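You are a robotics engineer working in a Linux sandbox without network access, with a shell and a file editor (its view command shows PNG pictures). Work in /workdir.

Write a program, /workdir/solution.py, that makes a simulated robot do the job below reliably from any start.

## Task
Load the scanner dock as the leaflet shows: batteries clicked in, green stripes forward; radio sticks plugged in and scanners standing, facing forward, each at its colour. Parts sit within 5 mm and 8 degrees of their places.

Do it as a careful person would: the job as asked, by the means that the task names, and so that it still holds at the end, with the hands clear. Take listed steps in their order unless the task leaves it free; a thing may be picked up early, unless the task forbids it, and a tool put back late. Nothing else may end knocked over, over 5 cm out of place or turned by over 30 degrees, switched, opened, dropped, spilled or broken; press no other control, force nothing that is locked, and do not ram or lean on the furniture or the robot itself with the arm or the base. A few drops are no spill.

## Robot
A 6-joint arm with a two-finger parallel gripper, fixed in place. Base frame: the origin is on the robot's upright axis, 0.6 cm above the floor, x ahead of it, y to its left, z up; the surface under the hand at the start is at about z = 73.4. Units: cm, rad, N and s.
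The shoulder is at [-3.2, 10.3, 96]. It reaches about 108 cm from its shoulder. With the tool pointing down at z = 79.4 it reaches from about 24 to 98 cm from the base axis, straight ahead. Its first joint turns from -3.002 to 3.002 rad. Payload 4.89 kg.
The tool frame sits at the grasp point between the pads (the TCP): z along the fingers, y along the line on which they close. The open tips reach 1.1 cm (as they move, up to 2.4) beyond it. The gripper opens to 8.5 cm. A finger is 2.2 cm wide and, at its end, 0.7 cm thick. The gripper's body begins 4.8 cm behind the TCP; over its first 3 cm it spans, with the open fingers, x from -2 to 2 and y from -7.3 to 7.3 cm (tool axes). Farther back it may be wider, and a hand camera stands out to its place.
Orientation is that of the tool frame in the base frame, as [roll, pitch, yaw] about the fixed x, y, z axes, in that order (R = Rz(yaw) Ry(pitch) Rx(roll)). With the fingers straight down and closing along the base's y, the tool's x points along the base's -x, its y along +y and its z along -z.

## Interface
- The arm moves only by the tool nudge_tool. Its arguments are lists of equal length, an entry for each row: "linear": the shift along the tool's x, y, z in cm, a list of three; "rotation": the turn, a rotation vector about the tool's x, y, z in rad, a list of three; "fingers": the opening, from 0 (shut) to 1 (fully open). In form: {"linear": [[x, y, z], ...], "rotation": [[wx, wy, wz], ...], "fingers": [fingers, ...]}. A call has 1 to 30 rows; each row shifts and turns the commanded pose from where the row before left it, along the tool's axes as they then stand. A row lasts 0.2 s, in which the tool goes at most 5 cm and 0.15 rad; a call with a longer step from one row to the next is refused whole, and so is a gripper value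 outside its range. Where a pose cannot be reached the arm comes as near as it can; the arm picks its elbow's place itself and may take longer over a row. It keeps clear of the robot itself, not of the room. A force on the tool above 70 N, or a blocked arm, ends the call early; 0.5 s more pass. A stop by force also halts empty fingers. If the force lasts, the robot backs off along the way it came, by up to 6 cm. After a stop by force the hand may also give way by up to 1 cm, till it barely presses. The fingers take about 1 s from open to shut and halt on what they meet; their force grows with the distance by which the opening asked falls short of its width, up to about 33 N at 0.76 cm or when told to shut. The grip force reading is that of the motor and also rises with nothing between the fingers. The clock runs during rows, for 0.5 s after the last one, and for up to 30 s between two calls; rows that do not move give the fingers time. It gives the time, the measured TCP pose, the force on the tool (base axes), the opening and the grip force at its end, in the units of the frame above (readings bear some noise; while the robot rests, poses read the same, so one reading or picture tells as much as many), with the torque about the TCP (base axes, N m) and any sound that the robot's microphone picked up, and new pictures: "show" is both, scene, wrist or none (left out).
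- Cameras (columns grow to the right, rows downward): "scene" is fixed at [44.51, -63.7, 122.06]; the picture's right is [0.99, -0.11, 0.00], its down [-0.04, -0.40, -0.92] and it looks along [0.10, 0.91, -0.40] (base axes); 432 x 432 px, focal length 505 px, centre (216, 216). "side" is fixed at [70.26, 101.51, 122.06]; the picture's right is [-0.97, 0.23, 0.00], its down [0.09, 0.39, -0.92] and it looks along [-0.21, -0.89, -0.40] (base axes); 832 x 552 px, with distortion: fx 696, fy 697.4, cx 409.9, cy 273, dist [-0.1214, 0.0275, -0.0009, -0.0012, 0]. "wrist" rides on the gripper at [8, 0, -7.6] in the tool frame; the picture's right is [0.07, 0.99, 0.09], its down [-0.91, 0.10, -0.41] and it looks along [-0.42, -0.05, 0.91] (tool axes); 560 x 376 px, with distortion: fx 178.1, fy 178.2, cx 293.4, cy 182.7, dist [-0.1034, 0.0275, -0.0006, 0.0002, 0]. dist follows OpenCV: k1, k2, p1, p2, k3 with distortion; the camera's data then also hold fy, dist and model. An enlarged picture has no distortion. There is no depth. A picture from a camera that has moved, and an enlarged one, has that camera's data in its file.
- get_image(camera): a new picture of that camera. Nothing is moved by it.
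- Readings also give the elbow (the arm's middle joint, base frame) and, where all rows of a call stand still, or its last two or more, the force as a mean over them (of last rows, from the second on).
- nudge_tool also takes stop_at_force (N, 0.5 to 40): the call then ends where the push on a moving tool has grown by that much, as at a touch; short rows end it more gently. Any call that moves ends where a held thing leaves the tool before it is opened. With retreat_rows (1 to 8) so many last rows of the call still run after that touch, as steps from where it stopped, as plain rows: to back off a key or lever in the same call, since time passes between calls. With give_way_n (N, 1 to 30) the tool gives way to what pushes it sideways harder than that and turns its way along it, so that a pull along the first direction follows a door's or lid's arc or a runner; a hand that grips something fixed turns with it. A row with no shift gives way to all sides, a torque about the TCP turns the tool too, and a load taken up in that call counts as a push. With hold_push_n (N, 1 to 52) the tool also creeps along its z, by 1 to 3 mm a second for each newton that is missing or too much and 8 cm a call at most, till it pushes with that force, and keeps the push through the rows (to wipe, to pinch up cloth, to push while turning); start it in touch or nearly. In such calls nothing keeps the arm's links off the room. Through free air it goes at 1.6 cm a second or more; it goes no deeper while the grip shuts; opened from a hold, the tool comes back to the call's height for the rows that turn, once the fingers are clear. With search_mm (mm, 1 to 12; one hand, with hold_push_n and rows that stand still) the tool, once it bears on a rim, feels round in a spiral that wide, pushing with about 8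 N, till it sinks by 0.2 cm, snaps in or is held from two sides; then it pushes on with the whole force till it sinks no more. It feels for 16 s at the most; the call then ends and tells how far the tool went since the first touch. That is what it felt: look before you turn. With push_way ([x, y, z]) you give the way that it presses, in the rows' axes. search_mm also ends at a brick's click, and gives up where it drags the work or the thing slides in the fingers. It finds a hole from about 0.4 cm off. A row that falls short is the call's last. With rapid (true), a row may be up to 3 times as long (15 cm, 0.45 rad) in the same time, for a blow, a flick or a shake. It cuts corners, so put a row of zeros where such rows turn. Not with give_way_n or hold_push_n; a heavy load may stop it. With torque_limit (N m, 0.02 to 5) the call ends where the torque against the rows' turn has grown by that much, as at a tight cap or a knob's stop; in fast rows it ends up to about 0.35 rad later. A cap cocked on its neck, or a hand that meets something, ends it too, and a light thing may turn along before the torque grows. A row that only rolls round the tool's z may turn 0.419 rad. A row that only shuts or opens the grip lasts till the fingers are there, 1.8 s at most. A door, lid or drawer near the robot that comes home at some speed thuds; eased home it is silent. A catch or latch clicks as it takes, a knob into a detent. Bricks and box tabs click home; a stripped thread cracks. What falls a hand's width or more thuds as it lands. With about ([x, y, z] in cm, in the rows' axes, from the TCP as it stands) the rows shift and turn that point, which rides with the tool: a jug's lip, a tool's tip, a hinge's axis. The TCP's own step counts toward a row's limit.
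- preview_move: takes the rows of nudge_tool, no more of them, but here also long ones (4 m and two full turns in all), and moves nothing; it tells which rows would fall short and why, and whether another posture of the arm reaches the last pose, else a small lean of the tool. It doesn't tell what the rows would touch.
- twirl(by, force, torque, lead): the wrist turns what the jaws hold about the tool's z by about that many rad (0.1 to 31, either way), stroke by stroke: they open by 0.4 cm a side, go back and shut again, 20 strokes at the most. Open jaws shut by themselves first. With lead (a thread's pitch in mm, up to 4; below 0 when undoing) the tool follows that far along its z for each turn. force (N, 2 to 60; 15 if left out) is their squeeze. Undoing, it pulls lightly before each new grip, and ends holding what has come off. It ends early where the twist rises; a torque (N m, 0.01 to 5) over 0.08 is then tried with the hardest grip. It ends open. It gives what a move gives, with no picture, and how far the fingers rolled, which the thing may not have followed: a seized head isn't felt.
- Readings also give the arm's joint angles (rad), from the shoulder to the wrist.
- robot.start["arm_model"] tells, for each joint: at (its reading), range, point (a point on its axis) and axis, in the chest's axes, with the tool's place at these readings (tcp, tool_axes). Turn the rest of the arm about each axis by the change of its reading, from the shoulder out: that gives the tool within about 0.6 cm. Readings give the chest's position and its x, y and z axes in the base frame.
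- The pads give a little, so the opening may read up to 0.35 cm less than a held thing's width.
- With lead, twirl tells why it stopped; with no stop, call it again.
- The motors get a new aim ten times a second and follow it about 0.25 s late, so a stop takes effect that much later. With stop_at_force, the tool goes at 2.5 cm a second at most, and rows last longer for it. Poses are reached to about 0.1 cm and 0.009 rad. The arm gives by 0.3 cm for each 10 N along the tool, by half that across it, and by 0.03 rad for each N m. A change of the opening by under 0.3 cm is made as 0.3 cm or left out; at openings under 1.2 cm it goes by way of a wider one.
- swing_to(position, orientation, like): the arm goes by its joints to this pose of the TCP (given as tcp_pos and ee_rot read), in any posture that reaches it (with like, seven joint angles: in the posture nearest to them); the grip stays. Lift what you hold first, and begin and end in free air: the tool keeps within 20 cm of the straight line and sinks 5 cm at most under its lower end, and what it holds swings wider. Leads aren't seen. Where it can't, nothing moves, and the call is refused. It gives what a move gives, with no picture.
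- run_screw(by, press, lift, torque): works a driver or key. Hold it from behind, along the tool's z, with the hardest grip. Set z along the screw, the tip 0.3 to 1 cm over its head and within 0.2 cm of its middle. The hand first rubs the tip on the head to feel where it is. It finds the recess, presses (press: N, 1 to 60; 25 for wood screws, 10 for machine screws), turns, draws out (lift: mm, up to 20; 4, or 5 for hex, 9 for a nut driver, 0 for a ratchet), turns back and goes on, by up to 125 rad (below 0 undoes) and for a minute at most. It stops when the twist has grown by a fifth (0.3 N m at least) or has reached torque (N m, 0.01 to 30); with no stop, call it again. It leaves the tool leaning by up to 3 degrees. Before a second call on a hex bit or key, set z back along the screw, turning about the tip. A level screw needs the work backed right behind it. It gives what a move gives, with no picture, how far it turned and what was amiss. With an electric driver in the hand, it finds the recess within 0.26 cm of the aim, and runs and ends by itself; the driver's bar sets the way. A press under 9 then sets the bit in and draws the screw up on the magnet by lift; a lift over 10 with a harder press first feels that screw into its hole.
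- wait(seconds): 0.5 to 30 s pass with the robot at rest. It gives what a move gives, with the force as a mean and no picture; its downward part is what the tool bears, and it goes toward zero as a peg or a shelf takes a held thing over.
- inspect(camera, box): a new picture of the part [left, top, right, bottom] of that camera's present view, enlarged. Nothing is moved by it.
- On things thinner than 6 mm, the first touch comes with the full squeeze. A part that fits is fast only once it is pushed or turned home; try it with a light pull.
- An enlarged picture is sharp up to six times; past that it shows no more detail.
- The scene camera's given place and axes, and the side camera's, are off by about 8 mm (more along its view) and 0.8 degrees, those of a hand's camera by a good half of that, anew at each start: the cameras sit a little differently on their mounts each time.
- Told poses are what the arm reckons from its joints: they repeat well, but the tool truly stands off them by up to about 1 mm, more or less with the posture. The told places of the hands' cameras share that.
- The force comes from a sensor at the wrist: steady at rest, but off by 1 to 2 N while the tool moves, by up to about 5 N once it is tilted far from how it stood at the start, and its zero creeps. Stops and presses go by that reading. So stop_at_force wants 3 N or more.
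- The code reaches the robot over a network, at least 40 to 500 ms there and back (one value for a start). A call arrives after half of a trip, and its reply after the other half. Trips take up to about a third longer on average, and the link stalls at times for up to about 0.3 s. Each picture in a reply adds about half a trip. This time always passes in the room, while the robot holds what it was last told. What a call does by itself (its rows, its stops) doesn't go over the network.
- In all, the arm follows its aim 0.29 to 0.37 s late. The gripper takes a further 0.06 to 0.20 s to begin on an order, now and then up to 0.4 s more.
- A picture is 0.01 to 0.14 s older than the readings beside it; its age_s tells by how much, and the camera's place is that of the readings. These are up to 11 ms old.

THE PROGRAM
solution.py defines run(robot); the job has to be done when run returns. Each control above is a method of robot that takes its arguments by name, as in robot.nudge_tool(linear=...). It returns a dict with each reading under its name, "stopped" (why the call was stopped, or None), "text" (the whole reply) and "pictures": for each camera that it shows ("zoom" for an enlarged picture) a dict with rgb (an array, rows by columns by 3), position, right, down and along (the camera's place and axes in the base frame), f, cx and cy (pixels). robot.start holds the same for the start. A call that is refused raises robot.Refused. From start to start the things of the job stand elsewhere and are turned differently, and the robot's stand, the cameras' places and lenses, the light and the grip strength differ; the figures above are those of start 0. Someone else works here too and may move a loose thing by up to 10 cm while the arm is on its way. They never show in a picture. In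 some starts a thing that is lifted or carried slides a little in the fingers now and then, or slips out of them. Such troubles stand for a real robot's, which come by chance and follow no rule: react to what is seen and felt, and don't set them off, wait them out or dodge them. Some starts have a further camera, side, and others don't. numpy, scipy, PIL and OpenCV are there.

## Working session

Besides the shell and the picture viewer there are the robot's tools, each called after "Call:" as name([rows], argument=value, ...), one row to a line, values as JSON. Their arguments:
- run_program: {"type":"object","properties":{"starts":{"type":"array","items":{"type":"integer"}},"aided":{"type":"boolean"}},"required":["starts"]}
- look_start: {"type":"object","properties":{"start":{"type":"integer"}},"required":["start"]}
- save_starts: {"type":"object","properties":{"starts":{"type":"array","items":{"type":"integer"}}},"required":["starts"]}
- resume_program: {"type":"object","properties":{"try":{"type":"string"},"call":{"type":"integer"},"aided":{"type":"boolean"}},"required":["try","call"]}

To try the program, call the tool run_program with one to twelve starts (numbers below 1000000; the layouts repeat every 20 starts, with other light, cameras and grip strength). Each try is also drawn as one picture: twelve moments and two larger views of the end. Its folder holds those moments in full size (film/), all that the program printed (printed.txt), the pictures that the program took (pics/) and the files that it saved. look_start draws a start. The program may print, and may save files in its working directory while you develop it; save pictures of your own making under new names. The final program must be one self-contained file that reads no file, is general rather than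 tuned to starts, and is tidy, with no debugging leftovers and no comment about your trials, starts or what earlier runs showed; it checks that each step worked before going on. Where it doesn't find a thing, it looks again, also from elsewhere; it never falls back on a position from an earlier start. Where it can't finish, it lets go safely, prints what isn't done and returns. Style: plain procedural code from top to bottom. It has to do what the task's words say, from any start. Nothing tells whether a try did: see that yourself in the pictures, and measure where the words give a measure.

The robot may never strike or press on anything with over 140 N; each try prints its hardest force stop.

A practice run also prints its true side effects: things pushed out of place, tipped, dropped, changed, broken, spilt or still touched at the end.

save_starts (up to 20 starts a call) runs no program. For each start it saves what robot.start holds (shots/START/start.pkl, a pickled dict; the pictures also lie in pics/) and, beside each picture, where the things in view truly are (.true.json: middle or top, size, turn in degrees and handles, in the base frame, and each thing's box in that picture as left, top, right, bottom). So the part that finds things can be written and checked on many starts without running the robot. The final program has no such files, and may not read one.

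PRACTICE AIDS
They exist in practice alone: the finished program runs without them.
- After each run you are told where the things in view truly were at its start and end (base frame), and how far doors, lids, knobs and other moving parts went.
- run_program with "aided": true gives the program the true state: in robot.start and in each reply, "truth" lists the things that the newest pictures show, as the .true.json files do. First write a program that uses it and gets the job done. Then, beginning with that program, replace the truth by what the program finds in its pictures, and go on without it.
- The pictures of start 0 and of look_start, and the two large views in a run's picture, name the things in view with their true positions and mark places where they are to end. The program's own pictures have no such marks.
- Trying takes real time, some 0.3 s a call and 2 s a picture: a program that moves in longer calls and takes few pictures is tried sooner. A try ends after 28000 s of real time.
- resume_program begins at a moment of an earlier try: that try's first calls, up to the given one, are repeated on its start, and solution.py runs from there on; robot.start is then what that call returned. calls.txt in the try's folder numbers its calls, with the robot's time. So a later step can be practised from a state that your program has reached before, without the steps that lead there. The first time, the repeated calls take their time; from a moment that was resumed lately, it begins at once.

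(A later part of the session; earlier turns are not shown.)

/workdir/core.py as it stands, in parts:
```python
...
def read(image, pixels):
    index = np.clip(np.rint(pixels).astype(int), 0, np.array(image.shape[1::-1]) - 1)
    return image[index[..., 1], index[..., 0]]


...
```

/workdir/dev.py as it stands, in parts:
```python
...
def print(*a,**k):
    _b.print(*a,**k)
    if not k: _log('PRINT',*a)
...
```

```bash
cd /workdir && sed -n 960,1416p core.py
```

```text
    job["opening"] = FULL_OPENING
    return look_from_two_sides(job, centre, 10 * crosswise(job, centre), height, 0.7 * height)


def record_table(job):
    """Keep wide views round each fixture, against which a part that falls later will stand out."""
    for kind, height in (("holder", 44), ("dock", 33), ("tray", 33)):
        centre = middle(job["things"][kind]) - 4 * backwards(job)
        job["records"].append((centre, height, look_widely(job, centre, height)))


def recognise(job, part, trials):
    """Look closely at each of the trial poses. Tell whether one of them is the part."""
    for trial in trials:
        part["pose"], part["stands_in"] = trial["pose"], None
        if examine(job, part):
            return True
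    return False


def search(job, part, places):
    """Look for a part in these places (centre, height, earlier views), clear matches first. Tell whether found."""
    doubtful = []
    for centre, height, earlier in places:
        views = look_widely(job, centre, height)
        for kind in FIXTURE_SIZES:
            remeasure(job, job["things"][kind], views)
        views = [only_changes(job, *pair, centre) for pair in zip(views, earlier)] or views
        trials = match_fallen(job, part, [without_known_edges(job, part, view) for view in views], centre)
        doubtful += [trial for trial in trials if 0.3 < trial["support"] <= 0.5]
        if recognise(job, part, [trial for trial in trials if trial["support"] > 0.5]):
            return True
    return recognise(job, part, sorted(doubtful, key=lambda trial: -trial["support"])[:8])


def find_part(job, part):
    """Measure a part where it was left; else find its fixture anew; else search round the fixtures, then farther.

    A fallen battery that catches the light looks grey rather than dark, so it is also sought in dimmed views.
    """
    job["dimming"] = 1.0
    if not part["lost"]:
        if examine(job, part) or (part["stands_in"] and survey(job, [part["stands_in"]]) and examine(job, part)):
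            return
    last = np.append(middle(part)[:2], job["table"] + 1.3)
    outward = unit((last - job["arm"]["base"]) * (1, 1, 0))
    ring = [last + apply(turn(angle * Z), 22 * outward) for angle in np.radians((180, 120, -120, 60, -60, 0))]
    near = sorted(job["records"], key=lambda record: norm(record[0] - last))
    far = [(centre, 36, []) for centre in ring if 30 < norm(centre[:2]) < 105]
    for dimming, places in ((1.0, near), (0.75, near if part["kind"] == "battery" else []), (1.0, far)):
        job["dimming"] = dimming
        if search(job, part, places):
            return
    part["pose"], part["stands_in"], part["lost"] = shift(last * (1, 1, 0)), None, True
    raise LookupError("could not find the " + part["name"])


# ---------------------------------------------------------------- choosing a grip

def grips(part):
    """Ways to hold a part: cost, the tool's pose in the part's frame, and the width between the pads."""
    for (cost, point, axis, width), yaw, pitch in product(HOLDS[part["kind"]], (0, np.pi), range(-180, 180, 15)):
        pose = shift(point) @ turn(swing_between(Y, axis)) @ hand_down(yaw, np.radians(pitch))
        for depth, aside in product((1.0, 0.5, 0.1, -0.2, -0.6), (0, -0.8, 0.8)):
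            yield cost + 6 * (1 - depth) + 12 * abs(aside), pose @ shift((aside, 0, depth - finger_reach(width))), width


def fits_hand(part, pose, width):
    """Whether the hand at this pose touches the part with nothing but its pads. A handle fits between the knuckles."""
    points = box_points(hand_boxes(width + 1.6), 5)
    knuckles = grid(np.linspace(-2.1, 2.1, 5), np.linspace(-0.48, 0.48, 3) * width, finger_reach(width) - (4.7, 5.5))
    return not (inside([part], apply(pose, points[points[:, 2] < -3]), 0.6).any()
                or inside([dict(part, boxes=part["boxes"][:3])], apply(pose, knuckles), 0).any())


def strain(job, pose):
    """How awkward it is to take or leave a part with the tool at this pose; infinite where it cannot be done."""
    if pose[2, 2] > -0.45 or not (reachable(job, pose) and reachable(job, shift(5 * Z) @ pose)):
        return np.inf
    failures = sum(norm((pose - failed)[:3, 3]) < 4 and norm((pose - failed)[:3, :3]) < 0.5 for failed in job["failed"])
    if failures >= 3:
        return np.inf
    return 0.1 * posture(job, pose)[1] ** 2 + overhang(job, pose) + 10 * np.arccos(min(-pose[2, 2], 1)) + 8 * failures


def approachable(job, part, pose, opening):
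    """Whether the open hand can come down past the other things to where it moves in on the part."""
    ready = pose @ shift(-RUN_UP * Z)
    way_down = [shift(rise * Z) @ ready for rise in (12, 8, 4, 0)]
    return reachable(job, ready) and not any(collides(job, stop, [opening], 0, part) for stop in way_down)


def ways(job, part, targets):
    """For each target that the part can be brought to, easiest first: grip, width, opening and target."""
    options, served = [], set()
    for grip_cost, grip, width in grips(part):
        start = part["pose"] @ grip
        taking = grip_cost + strain(job, start)
        if taking == np.inf or not fits_hand(part, start, width):
            continue
        openings = [min(width + play, FULL_OPENING) for play in (2.4, 1.2, 0.6)]
        openings = [opening for opening in openings if not collides(job, start, (width, opening), 0.1, part)]
        for number, target in enumerate(targets if openings else []):
            end = target_pose(job, target) @ grip
            if end[2, 2] < -0.95 or not target["clicks"]:
                cost = taking + strain(job, end) + 3 * target["depth"]
                options += [(cost + 3 / (opening - width), number, end, grip, width, opening) for opening in openings]
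    for cost, number, end, grip, width, opening in sorted(options, key=lambda option: option[0]):
        if cost == np.inf or number in served or collides(job, end, (width, opening), 0.1, part):
            continue
        if approachable(job, part, part["pose"] @ grip, opening):
            served.add(number)
            yield grip, width, opening, targets[number]


def target_pose(job, target):
    return job["things"][target["fixture"]]["pose"] @ target["place"]


def new_target(fixture, place, depth, clicks=False):
    return {"fixture": fixture, "place": place, "depth": depth, "clicks": clicks}


def vacant_targets(job, part, fixture, places, depth, clicks=False):
    targets = [new_target(fixture, place, depth, clicks) for place in places]
    return [target for target in targets if vacant(job, part, target_pose(job, target))]


def either_way_round(places):
    return [place @ turn(angle * Z) for place in places for angle in (0, np.pi)]


def seats(job, part):
    """Where a part belongs in the dock."""
    side = -1 if part["colour"] == YELLOW else 1
    if part["kind"] == "battery":
        return vacant_targets(job, part, "dock", [shift((x, 3.2, 3.2)) for x in (-5.4, 0, 5.4)], 2.6, clicks=True)
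    if part["kind"] == "stick":
        port = shift((5.5 * side, -3.6, 2.3)) @ turn(np.pi / 2 * Z)
        return vacant_targets(job, part, "dock", either_way_round([port]), PLUG_LENGTH, clicks=True)
    return vacant_targets(job, part, "dock", [shift((12.4 * side, 2.2, 3.2))], 3.4)


def flat_places(job, part, spots, attitudes):
    """Targets with room all round for the part to rest in these attitudes on a flat top, facing various ways."""
    targets = []
    for (fixture, spot), attitude, yaw in product(spots, attitudes, np.radians(range(0, 360, 45))):
        target = new_target(fixture, resting(part, turn(yaw * Z) @ attitude, spot), 0)
        points = apply(shift(0.7 * Z) @ target_pose(job, target), box_points(part["boxes"], 5))
        if not inside(others(job, part), points, 0.5).any():
            targets.append(target)
    return targets


def standing_places(job, part):
    """Where a part can stand while the hand takes a new grip."""
    home, pockets = POCKETS[part["kind"]]
    places = either_way_round([shift((*pocket, POCKET_FLOOR)) for pocket in pockets])
    targets = vacant_targets(job, part, home, places, FIXTURE_SIZES[home][2] - POCKET_FLOOR)
    if part["kind"] == "battery":
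        targets += flat_places(job, part, [("dock", spot) for spot in DOCK_FRONT], [np.eye(4)])
    if part["kind"] == "scanner":
        cups = either_way_round([shift((x, 2.2, 3.2)) for x in (-12.4, 12.4)])
        targets += vacant_targets(job, part, "dock", cups, 3.4)
    return targets


def lying_places(job, part):
    """Where a part can be laid down facing another way: on the tray or the dock, a scanner in front of their row."""
    spots = [("tray", (x, 0, 2.6)) for x in (0, -5, 5)] + [("dock", spot) for spot in DOCK_FRONT]
    if part["kind"] == "scanner":
        dock, centre, back = job["things"]["dock"]["pose"], apply(part["pose"], (0, -2, 9)), backwards(job)
        near = area_round(centre - ((centre - dock[:3, 3]) @ back + 14) * back, 8, 8)
        spots = [("dock", spot * (1, 1, 0)) for spot in apply(inv(dock), near)]
    return flat_places(job, part, spots, [lying(face) for face in range(4)])


def leads_on(job, part, target, next_targets):
    """Whether the part could be taken on from the target to one of the next."""
    return any(ways(job, dict(part, pose=target_pose(job, target)), next_targets))


def plan(job, part):
    """The next move for a part: into its seat, else stood up for a new grip, else laid down more handily."""
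    goals = seats(job, part)
    for way in ways(job, part, goals if part["front_known"] else []):
        return way
    stands = [target for target in standing_places(job, part) if leads_on(job, part, target, goals)]
    for way in ways(job, part, stands):
        return way
    for way in ways(job, part, lying_places(job, part) if stands else []):
        if leads_on(job, part, way[-1], stands):
            return way
    raise LookupError("found no way to bring the " + part["name"] + " to its seat")


# ---------------------------------------------------------------- taking and placing

def pick(job, part, grip, width, opening):
    """Grip the part and draw it straight up. The grip counts as failed until the fingers hold the part."""
    job["opening"] = opening
    job["failed"].append(part["pose"] @ grip)
    travel(job, part["pose"] @ grip @ shift(-RUN_UP * Z))
    view = look(job, middle(part), part["solids"][0]["half"].max() + 2)
    if refine(job, part, [view], (0.03, 0.03, 0.02, 0.003, 0.003, 0.01), 0.2) < 0.35:
        raise RuntimeError("it is no longer where it was seen")
    goal = part["pose"] @ grip
    if not feel_towards(job, goal, 10) or norm(job["tool"][:3, 3] - goal[:3, 3]) < 0.4:
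        set_fingers(job, 0.0)
    pad_missed_plug = part["kind"] == "stick" and width > 4 and job["width"] < width - PLUG_LENGTH / 2
    if pad_missed_plug:
        grip, width = shift(PLUG_LENGTH / 2 * Z) @ grip, width - PLUG_LENGTH
    if abs(job["width"] - width) > 0.45:
        raise RuntimeError(f"the fingers did not close on it properly (opening {job['width']} cm)")
    job["failed"].pop()
    part["in_hand"], part["gripped_width"] = between_pads(grip, inv(job["tool"]) @ part["pose"]), job["width"]
    job["held"], job["dimming"], part["clicked"] = part, 1.0, False
    move(job, shift(5 * Z) @ job["tool"], pace=1.0)


def between_pads(grip, in_hand):
    """The nearest pose in which the part lies flat and centred between the pads."""
    axis, centre = (in_hand @ grip)[:3, 1], (in_hand @ grip)[:3, 3]
    return shift(-centre[1] * Y) @ turn_about(centre, swing_between(axis, Y)) @ in_hand


def match_slid(job, part, view):
    """The held part after sliding down, judged by its two ends alone: its sides lie in the shade of the pads."""
    body = part["solids"][0]
    pad_to_pad = np.abs(body["edges"][:, 3:6] @ part["in_hand"][1, :3]) > 0.9
    ends = dict(part, marks=[], solids=[dict(body, edges=body["edges"][pad_to_pad])])
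    return nearby_matches(job, ends, [view], 0 * Z, [0 * Z], np.outer(np.arange(-2.4, 1.01, 0.05), Z), 0.06)[0]


def match_swung(job, part, view):
    """The held part after sliding down or, where that fits clearly better, after swinging between the pads."""
    across, closing = job["tool"][:3, 0], job["tool"][:3, 1]
    pivot, to_own_axes = part["solids"][0]["centre"], np.kron(np.eye(2), np.abs(part["in_hand"][:3, :3].T))
    slid = nearby_matches(job, part, [view], pivot, [0 * Z], np.outer(np.arange(-3, 1.01, 0.1), Z), 0.08)
    _, slid = best_fit(job, [dict(part), *slid], [view], to_own_axes @ (0.02, 0.01, 0.3, 0.002, 0.015, 0.002), 0.2)
    offsets = grid(np.arange(-3.6, 3.7, 0.2), [0], np.arange(-4, 1.5, 0.2)) @ np.array([across, closing, Z])
    swung = nearby_matches(job, part, [view], pivot, np.outer(np.arange(-0.56, 0.57, 0.07), closing), offsets, 0.14)
    _, swung = best_fit(job, swung[:8], [view], to_own_axes @ (0.3, 0.01, 0.3, 0.002, 0.05, 0.002), 0.4)
    slid_share, swung_share = (support(job, trial, [view], DOUBT / 2) for trial in (slid, swung))
    return max((0.28, part), (slid_share, slid), (swung_share - 0.08, swung), key=lambda fit: fit[0])[1]


def check_grip(job):
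    """Measure how the part now sits in the fingers, and give the view."""
    part, tcp = job["held"], job["tool"][:3, 3]
    by_its_body = norm(middle(part) - tcp) < 5
    view = look(job, middle(part), part["solids"][0]["half"].max() + 2) if by_its_body else look(job, tcp, 10)
    part["pose"] = (match_swung if part["kind"] == "scanner" else match_slid)(job, part, view)["pose"]
    part["in_hand"] = inv(job["tool"]) @ part["pose"]
    return view


def hover(job, target):
    """Bring the held part over the target, and measure both afresh on the way down."""
    part, fixture = job["held"], job["things"][target["fixture"]]
    for height in (8, 3):
        goal = target_pose(job, target)
        aside = -4 * goal[:3, 1] if part["kind"] == "battery" and target["clicks"] else 0 * Z
        travel(job, within_reach(job, shift((target["depth"] + height) * Z + aside) @ goal @ inv(part["in_hand"])))
        views = [check_grip(job)] if height == 3 else []
        spot = (goal[:3, 3] + middle(fixture)) / 2
        if target["depth"] and not remeasure(job, fixture, [look(job, spot, 9), *views]):
            job["moved"].add(fixture["name"])
            job["failed"].append(goal @ inv(part["in_hand"]))
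            raise RuntimeError(f"the {fixture['name']} is no longer where it was seen")


def height_over(job, target):
    return job["held"]["pose"][2, 3] - target_pose(job, target)[2, 3]


def is_home(job, target):
    if target["clicks"]:
        return job["held"]["clicked"]
    return height_over(job, target) < (0.5 if target["depth"] else 1.5)


def press_down(job, force):
    run_rows(job, [job["aim"]] * 4, hold_push_n=force, push_way=(-job["tool"][2, :3]).tolist())


def press_home(job, target, trial_force):
    """Press the held part down, beyond the trial force only for as long as it yields. Tell whether it went home.

    A catch takes a little before the part is fully down, so one more press follows the click.
    """
    for force in (9, 18, 27, 36, 44, 52) if target["clicks"] else (6, 12):
        before = height_over(job, target)
        if is_home(job, target) or before < -0.5:
            break
        press_down(job, force)
        if force >= trial_force and height_over(job, target) > before - 0.04:
            break
        if not target["clicks"] and height_over(job, target) < before - 0.2:
            feel_towards(job, shift((-0.7 - height_over(job, target)) * Z) @ job["tool"], 8, pace=0.2)
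    if target["clicks"] and is_home(job, target):
        press_down(job, 25)
    return is_home(job, target)


def insert(job, target):
    """Lower the held part into the target. Where it catches on the rim, lift it and try beside that."""
    part, depth = job["held"], target["depth"]
    for count, ((along, across, trial_force), side) in enumerate(product(SEARCH_ROUNDS, (0, 1, -1))):
        error = inv(part["pose"]) @ target_pose(job, target)
        far = norm((target_pose(job, target) - part["pose"])[:2, 3]) > 2 or norm(rotation_of(error)) > 0.3
        heights = [height_over(job, target)]
        if far or (count and not side):
            hover(job, target)
            heights = [depth + 2.5, depth + 1]
        sideways = job["tool"][:3, 1]
        beside = side * SEARCH_STEPS[part["kind"]] * (along * np.cross(Z, sideways) + across * sideways)
        goal = shift(beside) @ target_pose(job, target) @ inv(part["in_hand"])
        for height in heights:
            descend(job, shift(height * Z) @ goal)
        part["clicked"] = False
        feel_towards(job, shift(-0.7 * Z) @ goal, 5, pace=0.2)
        if press_home(job, target, trial_force):
            return
        move(job, shift((max(depth - height_over(job, target), 0) + 0.6) * Z) @ job["tool"], pace=0.5)
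        check_grip(job)
    job["failed"].append(goal)
    raise RuntimeError("it would not go in")


def let_go(job, opening):
    """Open the fingers and draw them back."""
    job["held"] = None
    set_fingers(job, opening)
    move(job, within_reach(job, job["tool"] @ shift(-5 * Z)), pace=1.5)


def put_back(job, origin):
    """Return the held part to where it was taken from; failing that, set it down on what is under it."""
    try:
        insert(job, origin)
    except (RuntimeError, job["robot"].Refused):
        if job["held"]:
            feel_towards(job, shift((job["table"] - job["tool"][2, 3]) * Z) @ job["tool"], 5)


def transfer(job, part, grip, width, opening, target):
    """Carry the part to the target. Whatever happens, the hand ends empty and the part's place is noted."""
    fixture = job["things"][part["stands_in"] or "dock"]
    origin = new_target(fixture["name"], inv(fixture["pose"]) @ part["pose"], 3 if part["stands_in"] else 0)
    part["stands_in"], part["lost"] = None, False
    try:
        pick(job, part, grip, width, opening)
        if part["kind"] == "scanner":
            expected = middle(part)
            check_grip(job)
            if origin["depth"] and norm(middle(part) - expected) > 1.3:
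                raise RuntimeError("it slid too far in the fingers")
        insert(job, target)
    except (RuntimeError, job["robot"].Refused):
        if job["held"]:
            put_back(job, origin)
        raise
    finally:
        note_place(job, part, [target, origin])
        let_go(job, opening)


def note_place(job, part, targets):
    """Note where a part that leaves the hand is likely to end: in the target under it, else on the table."""
    for target in targets:
        if norm((target_pose(job, target) - part["pose"])[:2, 3]) < 3:
            part["pose"], part["stands_in"] = target_pose(job, target), target["fixture"] if target["depth"] else None
            return
    part["pose"] = shift((job["table"] - part["pose"][2, 3]) * Z) @ part["pose"]


def seat_error(job, part):
    """How far a part is from its seat: the distance of its foot or its middle, and the angle."""
    points = np.array([0 * Z, part["boxes"][:, 1, 2].max() / 2 * Z])
    errors = [inv(target_pose(job, target)) @ part["pose"] for target in seats(job, part)]
    errors = [(norm(apply(error, points) - points, axis=1).max(), norm(rotation_of(error))) for error in errors]
    return min(errors, key=sum, default=(np.inf, np.inf))


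def is_seated(job, part):
    """Whether the part is seen in its seat. A battery or stick must have clicked, which is surer than any view."""
    distance, angle = seat_error(job, part)
    if part["kind"] == "scanner":
        return distance < 0.45 and angle < np.radians(7)
    return part["clicked"] and part["front_known"] and distance < 0.9 and angle < np.radians(12)


def load(job, part):
    """Bring one part to its seat. Tell whether it was seen to sit there."""
    for attempts_left in reversed(range(12)):
        try:
            while job["moved"]:
                survey(job, [job["moved"].pop()])
            find_part(job, part)
            if is_seated(job, part):
                return True
            if attempts_left:
                transfer(job, part, *plan(job, part))
        except (RuntimeError, job["robot"].Refused) as trouble:
            print(f"{part['name']}: {trouble}")
            part["lost"] = not part["stands_in"]
        except LookupError as trouble:
            print(trouble)
            break
    return False


def new_job(robot):
    """All that is known of the robot and the things, as it stands before the first look."""
    start = robot.start
    lens, tool = start["pictures"]["wrist"], tool_pose(start)
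    return {"robot": robot, "arm": arm_dimensions(start), "tool": tool, "aim": tool, "width": start["width"],
            "opening": FULL_OPENING, "held": None, "lens": lens, "white": white_of(lens["rgb"]), "dimming": 1.0,
            "mount": inv(tool) @ camera_pose(lens), "mount_error": np.eye(4), "calibrated": False,
            "table": ROUGH_TABLE_HEIGHT, "things": {}, "leaflet": None, "records": [], "failed": [], "moved": set()}


def load_all(job, kind):
    """Load the parts of a kind, the nearer first, and give those left over. One that fails is tried again last."""
    parts = [thing for thing in job["things"].values() if thing["kind"] == kind]
    parts.sort(key=lambda part: norm(middle(part) - job["arm"]["base"]))
    failed = [part for part in parts if not load(job, part)]
    return [part["name"] for part in failed if not load(job, part)]


def stand_back(job):
    """Raise the hand well clear, and give a view of the whole dock."""
    centre = apply(job["things"]["dock"]["pose"], (0, 0, 6))
    return look_from(job, vantage(job, centre, [], 26, pitches=(-0.3, -0.6)), centre, 14)


def seems_gone(job, part, view):
    return len(visible_edges(job, view, [part])[0]) > 20 and support(job, part, [view]) < 0.3


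def run(robot):
    job = new_job(robot)
    try:
        find_everything(job)
    except (RuntimeError, LookupError, robot.Refused) as trouble:
        print(f"{trouble}. Not done: nothing is loaded.")
        return
    missing = load_all(job, "battery") + load_all(job, "stick") + load_all(job, "scanner")
    loaded = [thing for thing in job["things"].values() if thing["kind"] in POCKETS and thing["name"] not in missing]
    try:
        view = stand_back(job)
        missing += [part["name"] for part in loaded if seems_gone(job, part, view) and not load(job, part)]
        travel(job, view["tool"])
    except (RuntimeError, robot.Refused) as trouble:
        print(f"Last look at the dock: {trouble}")
    print("Not done: " + ", ".join(missing) if missing else "All parts are seated in the dock.")
```

```bash
cd /workdir && cp core.py core_047.py && cp core.py solution.py && python -m py_compile solution.py && awk 'length>120{print FILENAME": "FNR}' solution.py; python - <<'E'
import ast,re
src=open('/workdir/solution.py').read()
t=ast.parse(src)
names=[n.name for n in t.body if isinstance(n,ast.FunctionDef)]
for n in t.body:
    if isinstance(n,ast.Assign):
        for x in ast.walk(n.targets[0]):
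            if isinstance(x,ast.Name): names.append(x.id)
print([n for n in names if len(re.findall(r'\b'+n+r'\b',src))<2])
print(re.findall(r'truth|open\(|imwrite|pickle',src))
E
```

```text
['run']
[]
```

Call:
run_program(starts=[601,602,603,604,605,606,607,608,609,610])

```text
start 601: the program ran to its end; ended at 529 s after 305 calls; force stops 0; side effects: none; picture: runs/047_start601/film.png
truly, at the start (base frame, cm): scanner dock middle [59.8, -32.7, 76.8], turned 143.0 degrees; yellow stocktake scanner middle [85.7, -13.1, 82.1], turned -126.0 degrees; blue stocktake scanner middle [80.0, -20.8, 82.1], turned -126.0 degrees; scanner battery middle [46.3, -54.8, 77.4], turned 20.0 degrees; scanner battery middle [41.2, -56.7, 77.4], turned -160.0 degrees; scanner battery middle [36.1, -58.5, 77.4], turned 20.0 degrees; yellow radio stick middle [35.8, -52.2, 76.6], turned 22.0 degrees; blue radio stick middle [42.4, -49.8, 76.6], turned 20.0 degrees
truly, at the end (base frame, cm): scanner dock middle [59.8, -32.7, 76.8], turned 143.0 degrees; yellow stocktake scanner middle [69.6, -40.3, 84.7], turned 143.0 degrees; blue stocktake scanner middle [49.8, -25.4, 84.7], turned 143.0 degrees; scanner battery middle [53.5, -32.1, 80.0], turned 144.0 degrees; scanner battery middle [57.8, -35.3, 80.0], turned 144.0 degrees; scanner battery middle [62.2, -38.5, 80.0], turned 144.0 degrees; yellow radio stick middle [66.3, -33.1, 78.3], turned 54.0 degrees; blue radio stick middle [57.5, -26.6, 78.3], turned -126.0 degrees; battery holder middle [40.1, -53.8, 74.8], turned -160.0 degrees; scanner dock leaflet middle [80.4, -53.5, 86.8], turned -145.0 degrees; scanner holder middle [84.5, -18.1, 75.2], turned -126.0 degrees
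All parts are seated in the dock.

start 602: the program ran to its end; ended at 530 s after 278 calls; force stops 0; side effects: none; picture: runs/047_start602/film.png
truly, at the start (base frame, cm): scanner dock middle [71.4, -26.6, 78.0], turned -124.0 degrees; yellow stocktake scanner middle [88.4, 0.3, 83.3], turned -119.0 degrees; blue stocktake scanner middle [83.7, -8.1, 83.3], turned -119.0 degrees; scanner battery middle [56.3, -45.9, 78.6], turned 64.0 degrees; scanner battery middle [53.9, -50.7, 78.6], turned -116.0 degrees; scanner battery middle [51.6, -55.6, 78.6], turned 64.0 degrees; yellow radio stick middle [50.0, -45.0, 77.8], turned -113.0 degrees; blue radio stick middle [47.0, -51.3, 77.8], turned -116.0 degrees; battery holder middle [51.2, -49.4, 76.0], turned -116.0 degrees
truly, at the end (base frame, cm): scanner dock middle [71.4, -26.6, 78.0], turned -124.0 degrees; yellow stocktake scanner middle [78.4, -16.5, 85.9], turned -124.0 degrees; blue stocktake scanner middle [64.7, -37.1, 85.9], turned -124.0 degrees; scanner battery middle [77.1, -23.9, 81.2], turned -124.0 degrees; scanner battery middle [71.1, -32.9, 81.2], turned -124.0 degrees; scanner battery middle [74.1, -28.4, 81.2], turned -124.0 degrees; yellow radio stick middle [71.5, -20.1, 79.5], turned -34.0 degrees; blue radio stick middle [65.4, -29.2, 79.5], turned -33.0 degrees; scanner dock leaflet middle [94.4, -37.6, 88.0], turned -131.0 degrees; battery holder middle [51.2, -49.4, 76.0], turned -116.0 degrees; scanner holder middle [87.9, -4.9, 76.4], turned -119.0 degrees
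All parts are seated in the dock.

start 603: the program ran to its end; ended at 495 s after 284 calls; force stops 0; side effects: none; picture: runs/047_start603/film.png
truly, at the start (base frame, cm): scanner dock middle [69.3, 12.9, 77.6], turned -78.0 degrees; yellow stocktake scanner middle [72.3, 38.6, 82.8], turned -97.0 degrees; blue stocktake scanner middle [73.5, 48.1, 82.8], turned -97.0 degrees; scanner battery middle [71.5, -12.1, 78.2], turned 101.0 degrees; scanner battery middle [72.2, -17.4, 78.2], turned -83.0 degrees; scanner battery middle [72.9, -22.8, 78.2], turned 97.0 degrees; yellow radio stick middle [66.7, -21.7, 77.3], turned 97.0 degrees; blue radio stick middle [65.8, -14.7, 77.3], turned 97.0 degrees; battery holder middle [69.2, -17.8, 75.6], turned -83.0 degrees
truly, at the end (base frame, cm): scanner dock middle [69.3, 12.9, 77.6], turned -78.0 degrees; yellow stocktake scanner middle [66.9, 25.0, 85.4], turned -78.0 degrees; blue stocktake scanner middle [72.1, 0.8, 85.5], turned -77.0 degrees; scanner battery middle [71.3, 18.9, 80.8], turned -78.0 degrees; scanner battery middle [73.6, 8.3, 80.8], turned -78.0 degrees; scanner battery middle [72.4, 13.6, 80.8], turned -78.0 degrees; yellow radio stick middle [64.6, 17.5, 79.1], turned -168.0 degrees; blue radio stick middle [67.0, 6.8, 79.1], turned -168.0 degrees; scanner dock leaflet middle [93.1, 1.9, 87.6], turned -89.0 degrees; battery holder middle [69.2, -17.8, 75.6], turned -82.0 degrees
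All parts are seated in the dock.

start 604: the program ran to its end; ended at 477 s after 286 calls; force stops 0; side effects: none; picture: runs/047_start604/film.png
truly, at the start (base frame, cm): scanner dock middle [70.2, -30.0, 78.0], turned -140.0 degrees; yellow stocktake scanner middle [89.4, -11.2, 83.2], turned -92.0 degrees; blue stocktake scanner middle [89.8, -1.6, 83.2], turned -92.0 degrees; scanner battery middle [54.0, -51.3, 78.6], turned 42.0 degrees; scanner battery middle [50.1, -54.9, 78.6], turned -138.0 degrees; scanner battery middle [46.1, -58.5, 78.6], turned 42.0 degrees; yellow radio stick middle [48.6, -48.1, 77.7], turned 44.0 degrees; blue radio stick middle [43.4, -52.8, 77.7], turned 43.0 degrees; battery holder middle [48.0, -52.7, 76.0], turned -138.0 degrees
truly, at the end (base frame, cm): scanner dock middle [70.2, -30.0, 78.0], turned -140.0 degrees; yellow stocktake scanner middle [79.8, -22.1, 85.8], turned -140.0 degrees; blue stocktake scanner middle [60.8, -38.2, 85.8], turned -139.0 degrees; scanner battery middle [76.4, -28.9, 81.2], turned -140.0 degrees; scanner battery middle [68.2, -35.9, 81.2], turned -140.0 degrees; scanner battery middle [72.3, -32.4, 81.2], turned -139.0 degrees; yellow radio stick middle [72.1, -23.7, 79.4], turned 131.0 degrees; blue radio stick middle [63.7, -30.8, 79.4], turned 130.0 degrees; scanner dock leaflet middle [84.8, -48.8, 87.9], turned -134.0 degrees; battery holder middle [48.0, -52.7, 76.0], turned -138.0 degrees
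All parts are seated in the dock.

start 605: the program ran to its end; ended at 553 s after 289 calls; force stops 0; side effects: none; picture: runs/047_start605/film.png
truly, at the start (base frame, cm): scanner dock middle [60.1, 35.7, 76.5], turned -97.0 degrees; yellow stocktake scanner middle [60.1, 68.8, 81.8], turned -89.0 degrees; blue stocktake scanner middle [60.3, 59.2, 81.8], turned -89.0 degrees; scanner battery middle [64.4, 13.3, 77.1], turned 95.0 degrees; scanner battery middle [64.9, 7.9, 77.1], turned -82.0 degrees; scanner battery middle [65.4, 2.5, 77.1], turned 95.0 degrees; yellow radio stick middle [59.2, 3.8, 76.3], turned 100.0 degrees; blue radio stick middle [58.6, 10.8, 76.3], turned 95.0 degrees; battery holder middle [61.9, 7.6, 74.5], turned -85.0 degrees
truly, at the end (base frame, cm): scanner dock middle [60.1, 35.7, 76.5], turned -97.0 degrees; yellow stocktake scanner middle [61.7, 48.0, 84.4], turned -97.0 degrees; blue stocktake scanner middle [58.6, 23.3, 84.4], turned -97.0 degrees; scanner battery middle [62.5, 30.0, 79.7], turned -97.0 degrees; scanner battery middle [63.9, 40.7, 79.7], turned -97.0 degrees; scanner battery middle [63.2, 35.3, 79.7], turned -97.0 degrees; yellow radio stick middle [57.2, 41.7, 78.0], turned 173.0 degrees; blue radio stick middle [55.8, 30.7, 78.0], turned 173.0 degrees; battery holder middle [61.7, 7.6, 74.5], turned -84.0 degrees; scanner dock leaflet middle [83.3, 43.2, 86.5], turned -88.0 degrees; scanner holder middle [62.2, 64.0, 74.9], turned -89.0 degrees
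All parts are seated in the dock.

start 606: the program ran to its end; ended at 552 s after 284 calls; force stops 0; side effects: none; picture: runs/047_start606/film.png
truly, at the start (base frame, cm): scanner dock middle [65.0, -35.5, 76.4], turned 34.0 degrees; yellow stocktake scanner middle [84.2, -21.2, 81.6], turned -114.0 degrees; blue stocktake scanner middle [88.1, -12.4, 81.6], turned -114.0 degrees; scanner battery middle [47.5, -57.8, 77.0], turned 49.0 degrees; scanner battery middle [44.0, -61.8, 77.0], turned -131.0 degrees; scanner battery middle [40.4, -65.9, 77.0], turned 49.0 degrees; yellow radio stick middle [37.2, -60.5, 76.1], turned 49.0 degrees; blue radio stick middle [41.8, -55.2, 76.1], turned 49.0 degrees; battery holder middle [41.7, -59.9, 74.4], turned -131.0 degrees
truly, at the end (base frame, cm): scanner dock middle [65.0, -35.5, 76.4], turned 34.0 degrees; yellow stocktake scanner middle [54.7, -42.4, 84.2], turned 35.0 degrees; blue stocktake scanner middle [75.1, -28.4, 84.2], turned 34.0 degrees; scanner battery middle [58.7, -36.0, 79.6], turned 35.0 degrees; scanner battery middle [67.6, -29.9, 79.6], turned 34.0 degrees; scanner battery middle [63.2, -32.9, 79.6], turned 34.0 degrees; yellow radio stick middle [62.5, -41.6, 77.8], turned 124.0 degrees; blue radio stick middle [71.6, -35.4, 77.8], turned 124.0 degrees; scanner dock leaflet middle [83.2, -53.9, 86.4], turned -135.0 degrees; scanner holder middle [88.0, -17.7, 74.8], turned -114.0 degrees; battery holder middle [41.7, -59.9, 74.4], turned -131.0 degrees
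All parts are seated in the dock.

start 607: the program ran to its end; ended at 619 s after 289 calls; force stops 0; side effects: none; picture: runs/047_start607/film.png
truly, at the start (base frame, cm): scanner dock middle [59.3, -35.8, 78.1], turned -141.0 degrees; yellow stocktake scanner middle [90.3, -13.8, 83.3], turned -157.0 degrees; blue stocktake scanner middle [81.4, -17.5, 83.3], turned -157.0 degrees; scanner battery middle [41.1, -54.7, 78.7], turned -144.0 degrees; scanner battery middle [36.9, -58.0, 78.7], turned -143.0 degrees; scanner battery middle [32.7, -61.4, 78.7], turned 39.0 degrees; yellow radio stick middle [35.9, -51.2, 77.8], turned -141.0 degrees; blue radio stick middle [30.4, -55.6, 77.8], turned -141.0 degrees
truly, at the end (base frame, cm): scanner dock middle [59.3, -35.8, 78.1], turned -141.0 degrees; yellow stocktake scanner middle [69.0, -28.0, 85.9], turned -141.0 degrees; blue stocktake scanner middle [49.7, -43.7, 85.9], turned -141.0 degrees; scanner battery middle [57.1, -41.7, 81.3], turned -141.0 degrees; scanner battery middle [61.3, -38.2, 81.3], turned -141.0 degrees; scanner battery middle [65.5, -34.8, 81.3], turned -141.0 degrees; yellow radio stick middle [61.3, -29.5, 79.5], turned -51.0 degrees; blue radio stick middle [52.8, -36.5, 79.5], turned -51.0 degrees; scanner dock leaflet middle [70.8, -57.3, 88.0], turned -140.0 degrees; battery holder middle [35.0, -55.6, 76.1], turned -141.0 degrees
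All parts are seated in the dock.

start 608: the program ran to its end; ended at 490 s after 277 calls; force stops 0; side effects: none; picture: runs/047_start608/film.png
truly, at the start (base frame, cm): scanner dock middle [72.7, -33.3, 76.8], turned -126.0 degrees; yellow stocktake scanner middle [93.1, -1.9, 82.1], turned -129.0 degrees; blue stocktake scanner middle [87.1, -9.4, 82.1], turned -129.0 degrees; scanner battery middle [58.7, -54.2, 77.4], turned 37.0 degrees; scanner battery middle [54.4, -57.5, 77.4], turned -143.0 degrees; scanner battery middle [50.1, -60.7, 77.4], turned 36.0 degrees; yellow radio stick middle [53.6, -50.6, 76.6], turned 32.0 degrees; blue radio stick middle [48.0, -54.8, 76.6], turned -147.0 degrees; scanner holder middle [91.7, -6.9, 75.2], turned -129.0 degrees
truly, at the end (base frame, cm): scanner dock middle [72.7, -33.3, 76.8], turned -126.0 degrees; yellow stocktake scanner middle [80.2, -23.4, 84.7], turned -126.0 degrees; blue stocktake scanner middle [65.5, -43.3, 84.7], turned -127.0 degrees; scanner battery middle [75.3, -35.2, 80.1], turned -126.0 degrees; scanner battery middle [72.1, -39.5, 80.1], turned -126.0 degrees; scanner battery middle [78.5, -30.8, 80.0], turned -126.0 degrees; yellow radio stick middle [73.1, -26.7, 78.3], turned 144.0 degrees; blue radio stick middle [66.6, -35.6, 78.3], turned -36.0 degrees; scanner dock leaflet middle [88.8, -50.4, 86.8], turned -131.0 degrees; battery holder middle [52.6, -55.0, 74.8], turned -143.0 degrees
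All parts are seated in the dock.

start 609: the program ran to its end; ended at 667 s after 340 calls; force stops 0; side effects: none; picture: runs/047_start609/film.png
truly, at the start (base frame, cm): scanner dock middle [76.1, -34.5, 77.6], turned -125.0 degrees; yellow stocktake scanner middle [100.5, -6.7, 82.9], turned -145.0 degrees; blue stocktake scanner middle [92.6, -12.3, 82.9], turned -145.0 degrees; scanner battery middle [59.6, -52.9, 78.2], turned 56.0 degrees; scanner battery middle [56.6, -57.4, 78.2], turned -124.0 degrees; scanner battery middle [53.5, -61.9, 78.2], turned 56.0 degrees; yellow radio stick middle [49.6, -56.9, 77.4], turned 59.0 degrees; blue radio stick middle [53.6, -51.1, 77.4], turned -121.0 degrees
truly, at the end (base frame, cm): scanner dock middle [76.1, -34.6, 77.6], turned -125.0 degrees; yellow stocktake scanner middle [83.4, -24.4, 85.5], turned -125.0 degrees; blue stocktake scanner middle [69.1, -44.8, 85.5], turned -125.0 degrees; scanner battery middle [81.8, -32.0, 80.8], turned -125.0 degrees; scanner battery middle [75.6, -40.8, 80.8], turned -125.0 degrees; scanner battery middle [78.7, -36.4, 80.8], turned -125.0 degrees; yellow radio stick middle [76.3, -28.0, 79.1], turned 145.0 degrees; blue radio stick middle [70.0, -37.0, 79.1], turned -35.0 degrees; scanner dock leaflet middle [95.1, -50.0, 87.6], turned -141.0 degrees; battery holder middle [54.1, -55.7, 75.6], turned -124.0 degrees
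battery 1: it slipped out of the fingers
battery 1: it is no longer where it was seen
All parts are seated in the dock.

start 610: the program ran to its end; ended at 523 s after 315 calls; force stops 0; side effects: none; picture: runs/047_start610/film.png
truly, at the start (base frame, cm): scanner dock middle [62.7, 30.3, 78.0], turned -107.0 degrees; yellow stocktake scanner middle [63.4, 69.3, 83.3], turned -95.0 degrees; blue stocktake scanner middle [62.6, 59.7, 83.3], turned -95.0 degrees; scanner battery middle [61.5, 5.8, 78.6], turned 100.0 degrees; scanner battery middle [62.5, 0.5, 78.6], turned -80.0 degrees; scanner battery middle [63.4, -4.8, 78.6], turned -82.0 degrees; yellow radio stick middle [55.9, 2.8, 77.8], turned -76.0 degrees; blue radio stick middle [57.2, -4.0, 77.8], turned 105.0 degrees; battery holder middle [59.5, -0.1, 76.0], turned -80.0 degrees
truly, at the end (base frame, cm): scanner dock middle [62.7, 30.3, 78.0], turned -107.0 degrees; yellow stocktake scanner middle [66.5, 42.2, 85.9], turned -107.0 degrees; blue stocktake scanner middle [59.2, 18.4, 85.9], turned -107.0 degrees; scanner battery middle [67.3, 34.6, 81.2], turned -107.0 degrees; scanner battery middle [65.7, 29.4, 81.2], turned -107.0 degrees; scanner battery middle [64.2, 24.2, 81.2], turned -106.0 degrees; yellow radio stick middle [60.9, 36.6, 79.5], turned -17.0 degrees; blue radio stick middle [57.6, 26.1, 79.5], turned 163.0 degrees; scanner dock leaflet middle [87.0, 23.9, 88.0], turned -85.0 degrees; battery holder middle [59.5, -0.1, 76.0], turned -80.0 degrees
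All parts are seated in the dock.
```

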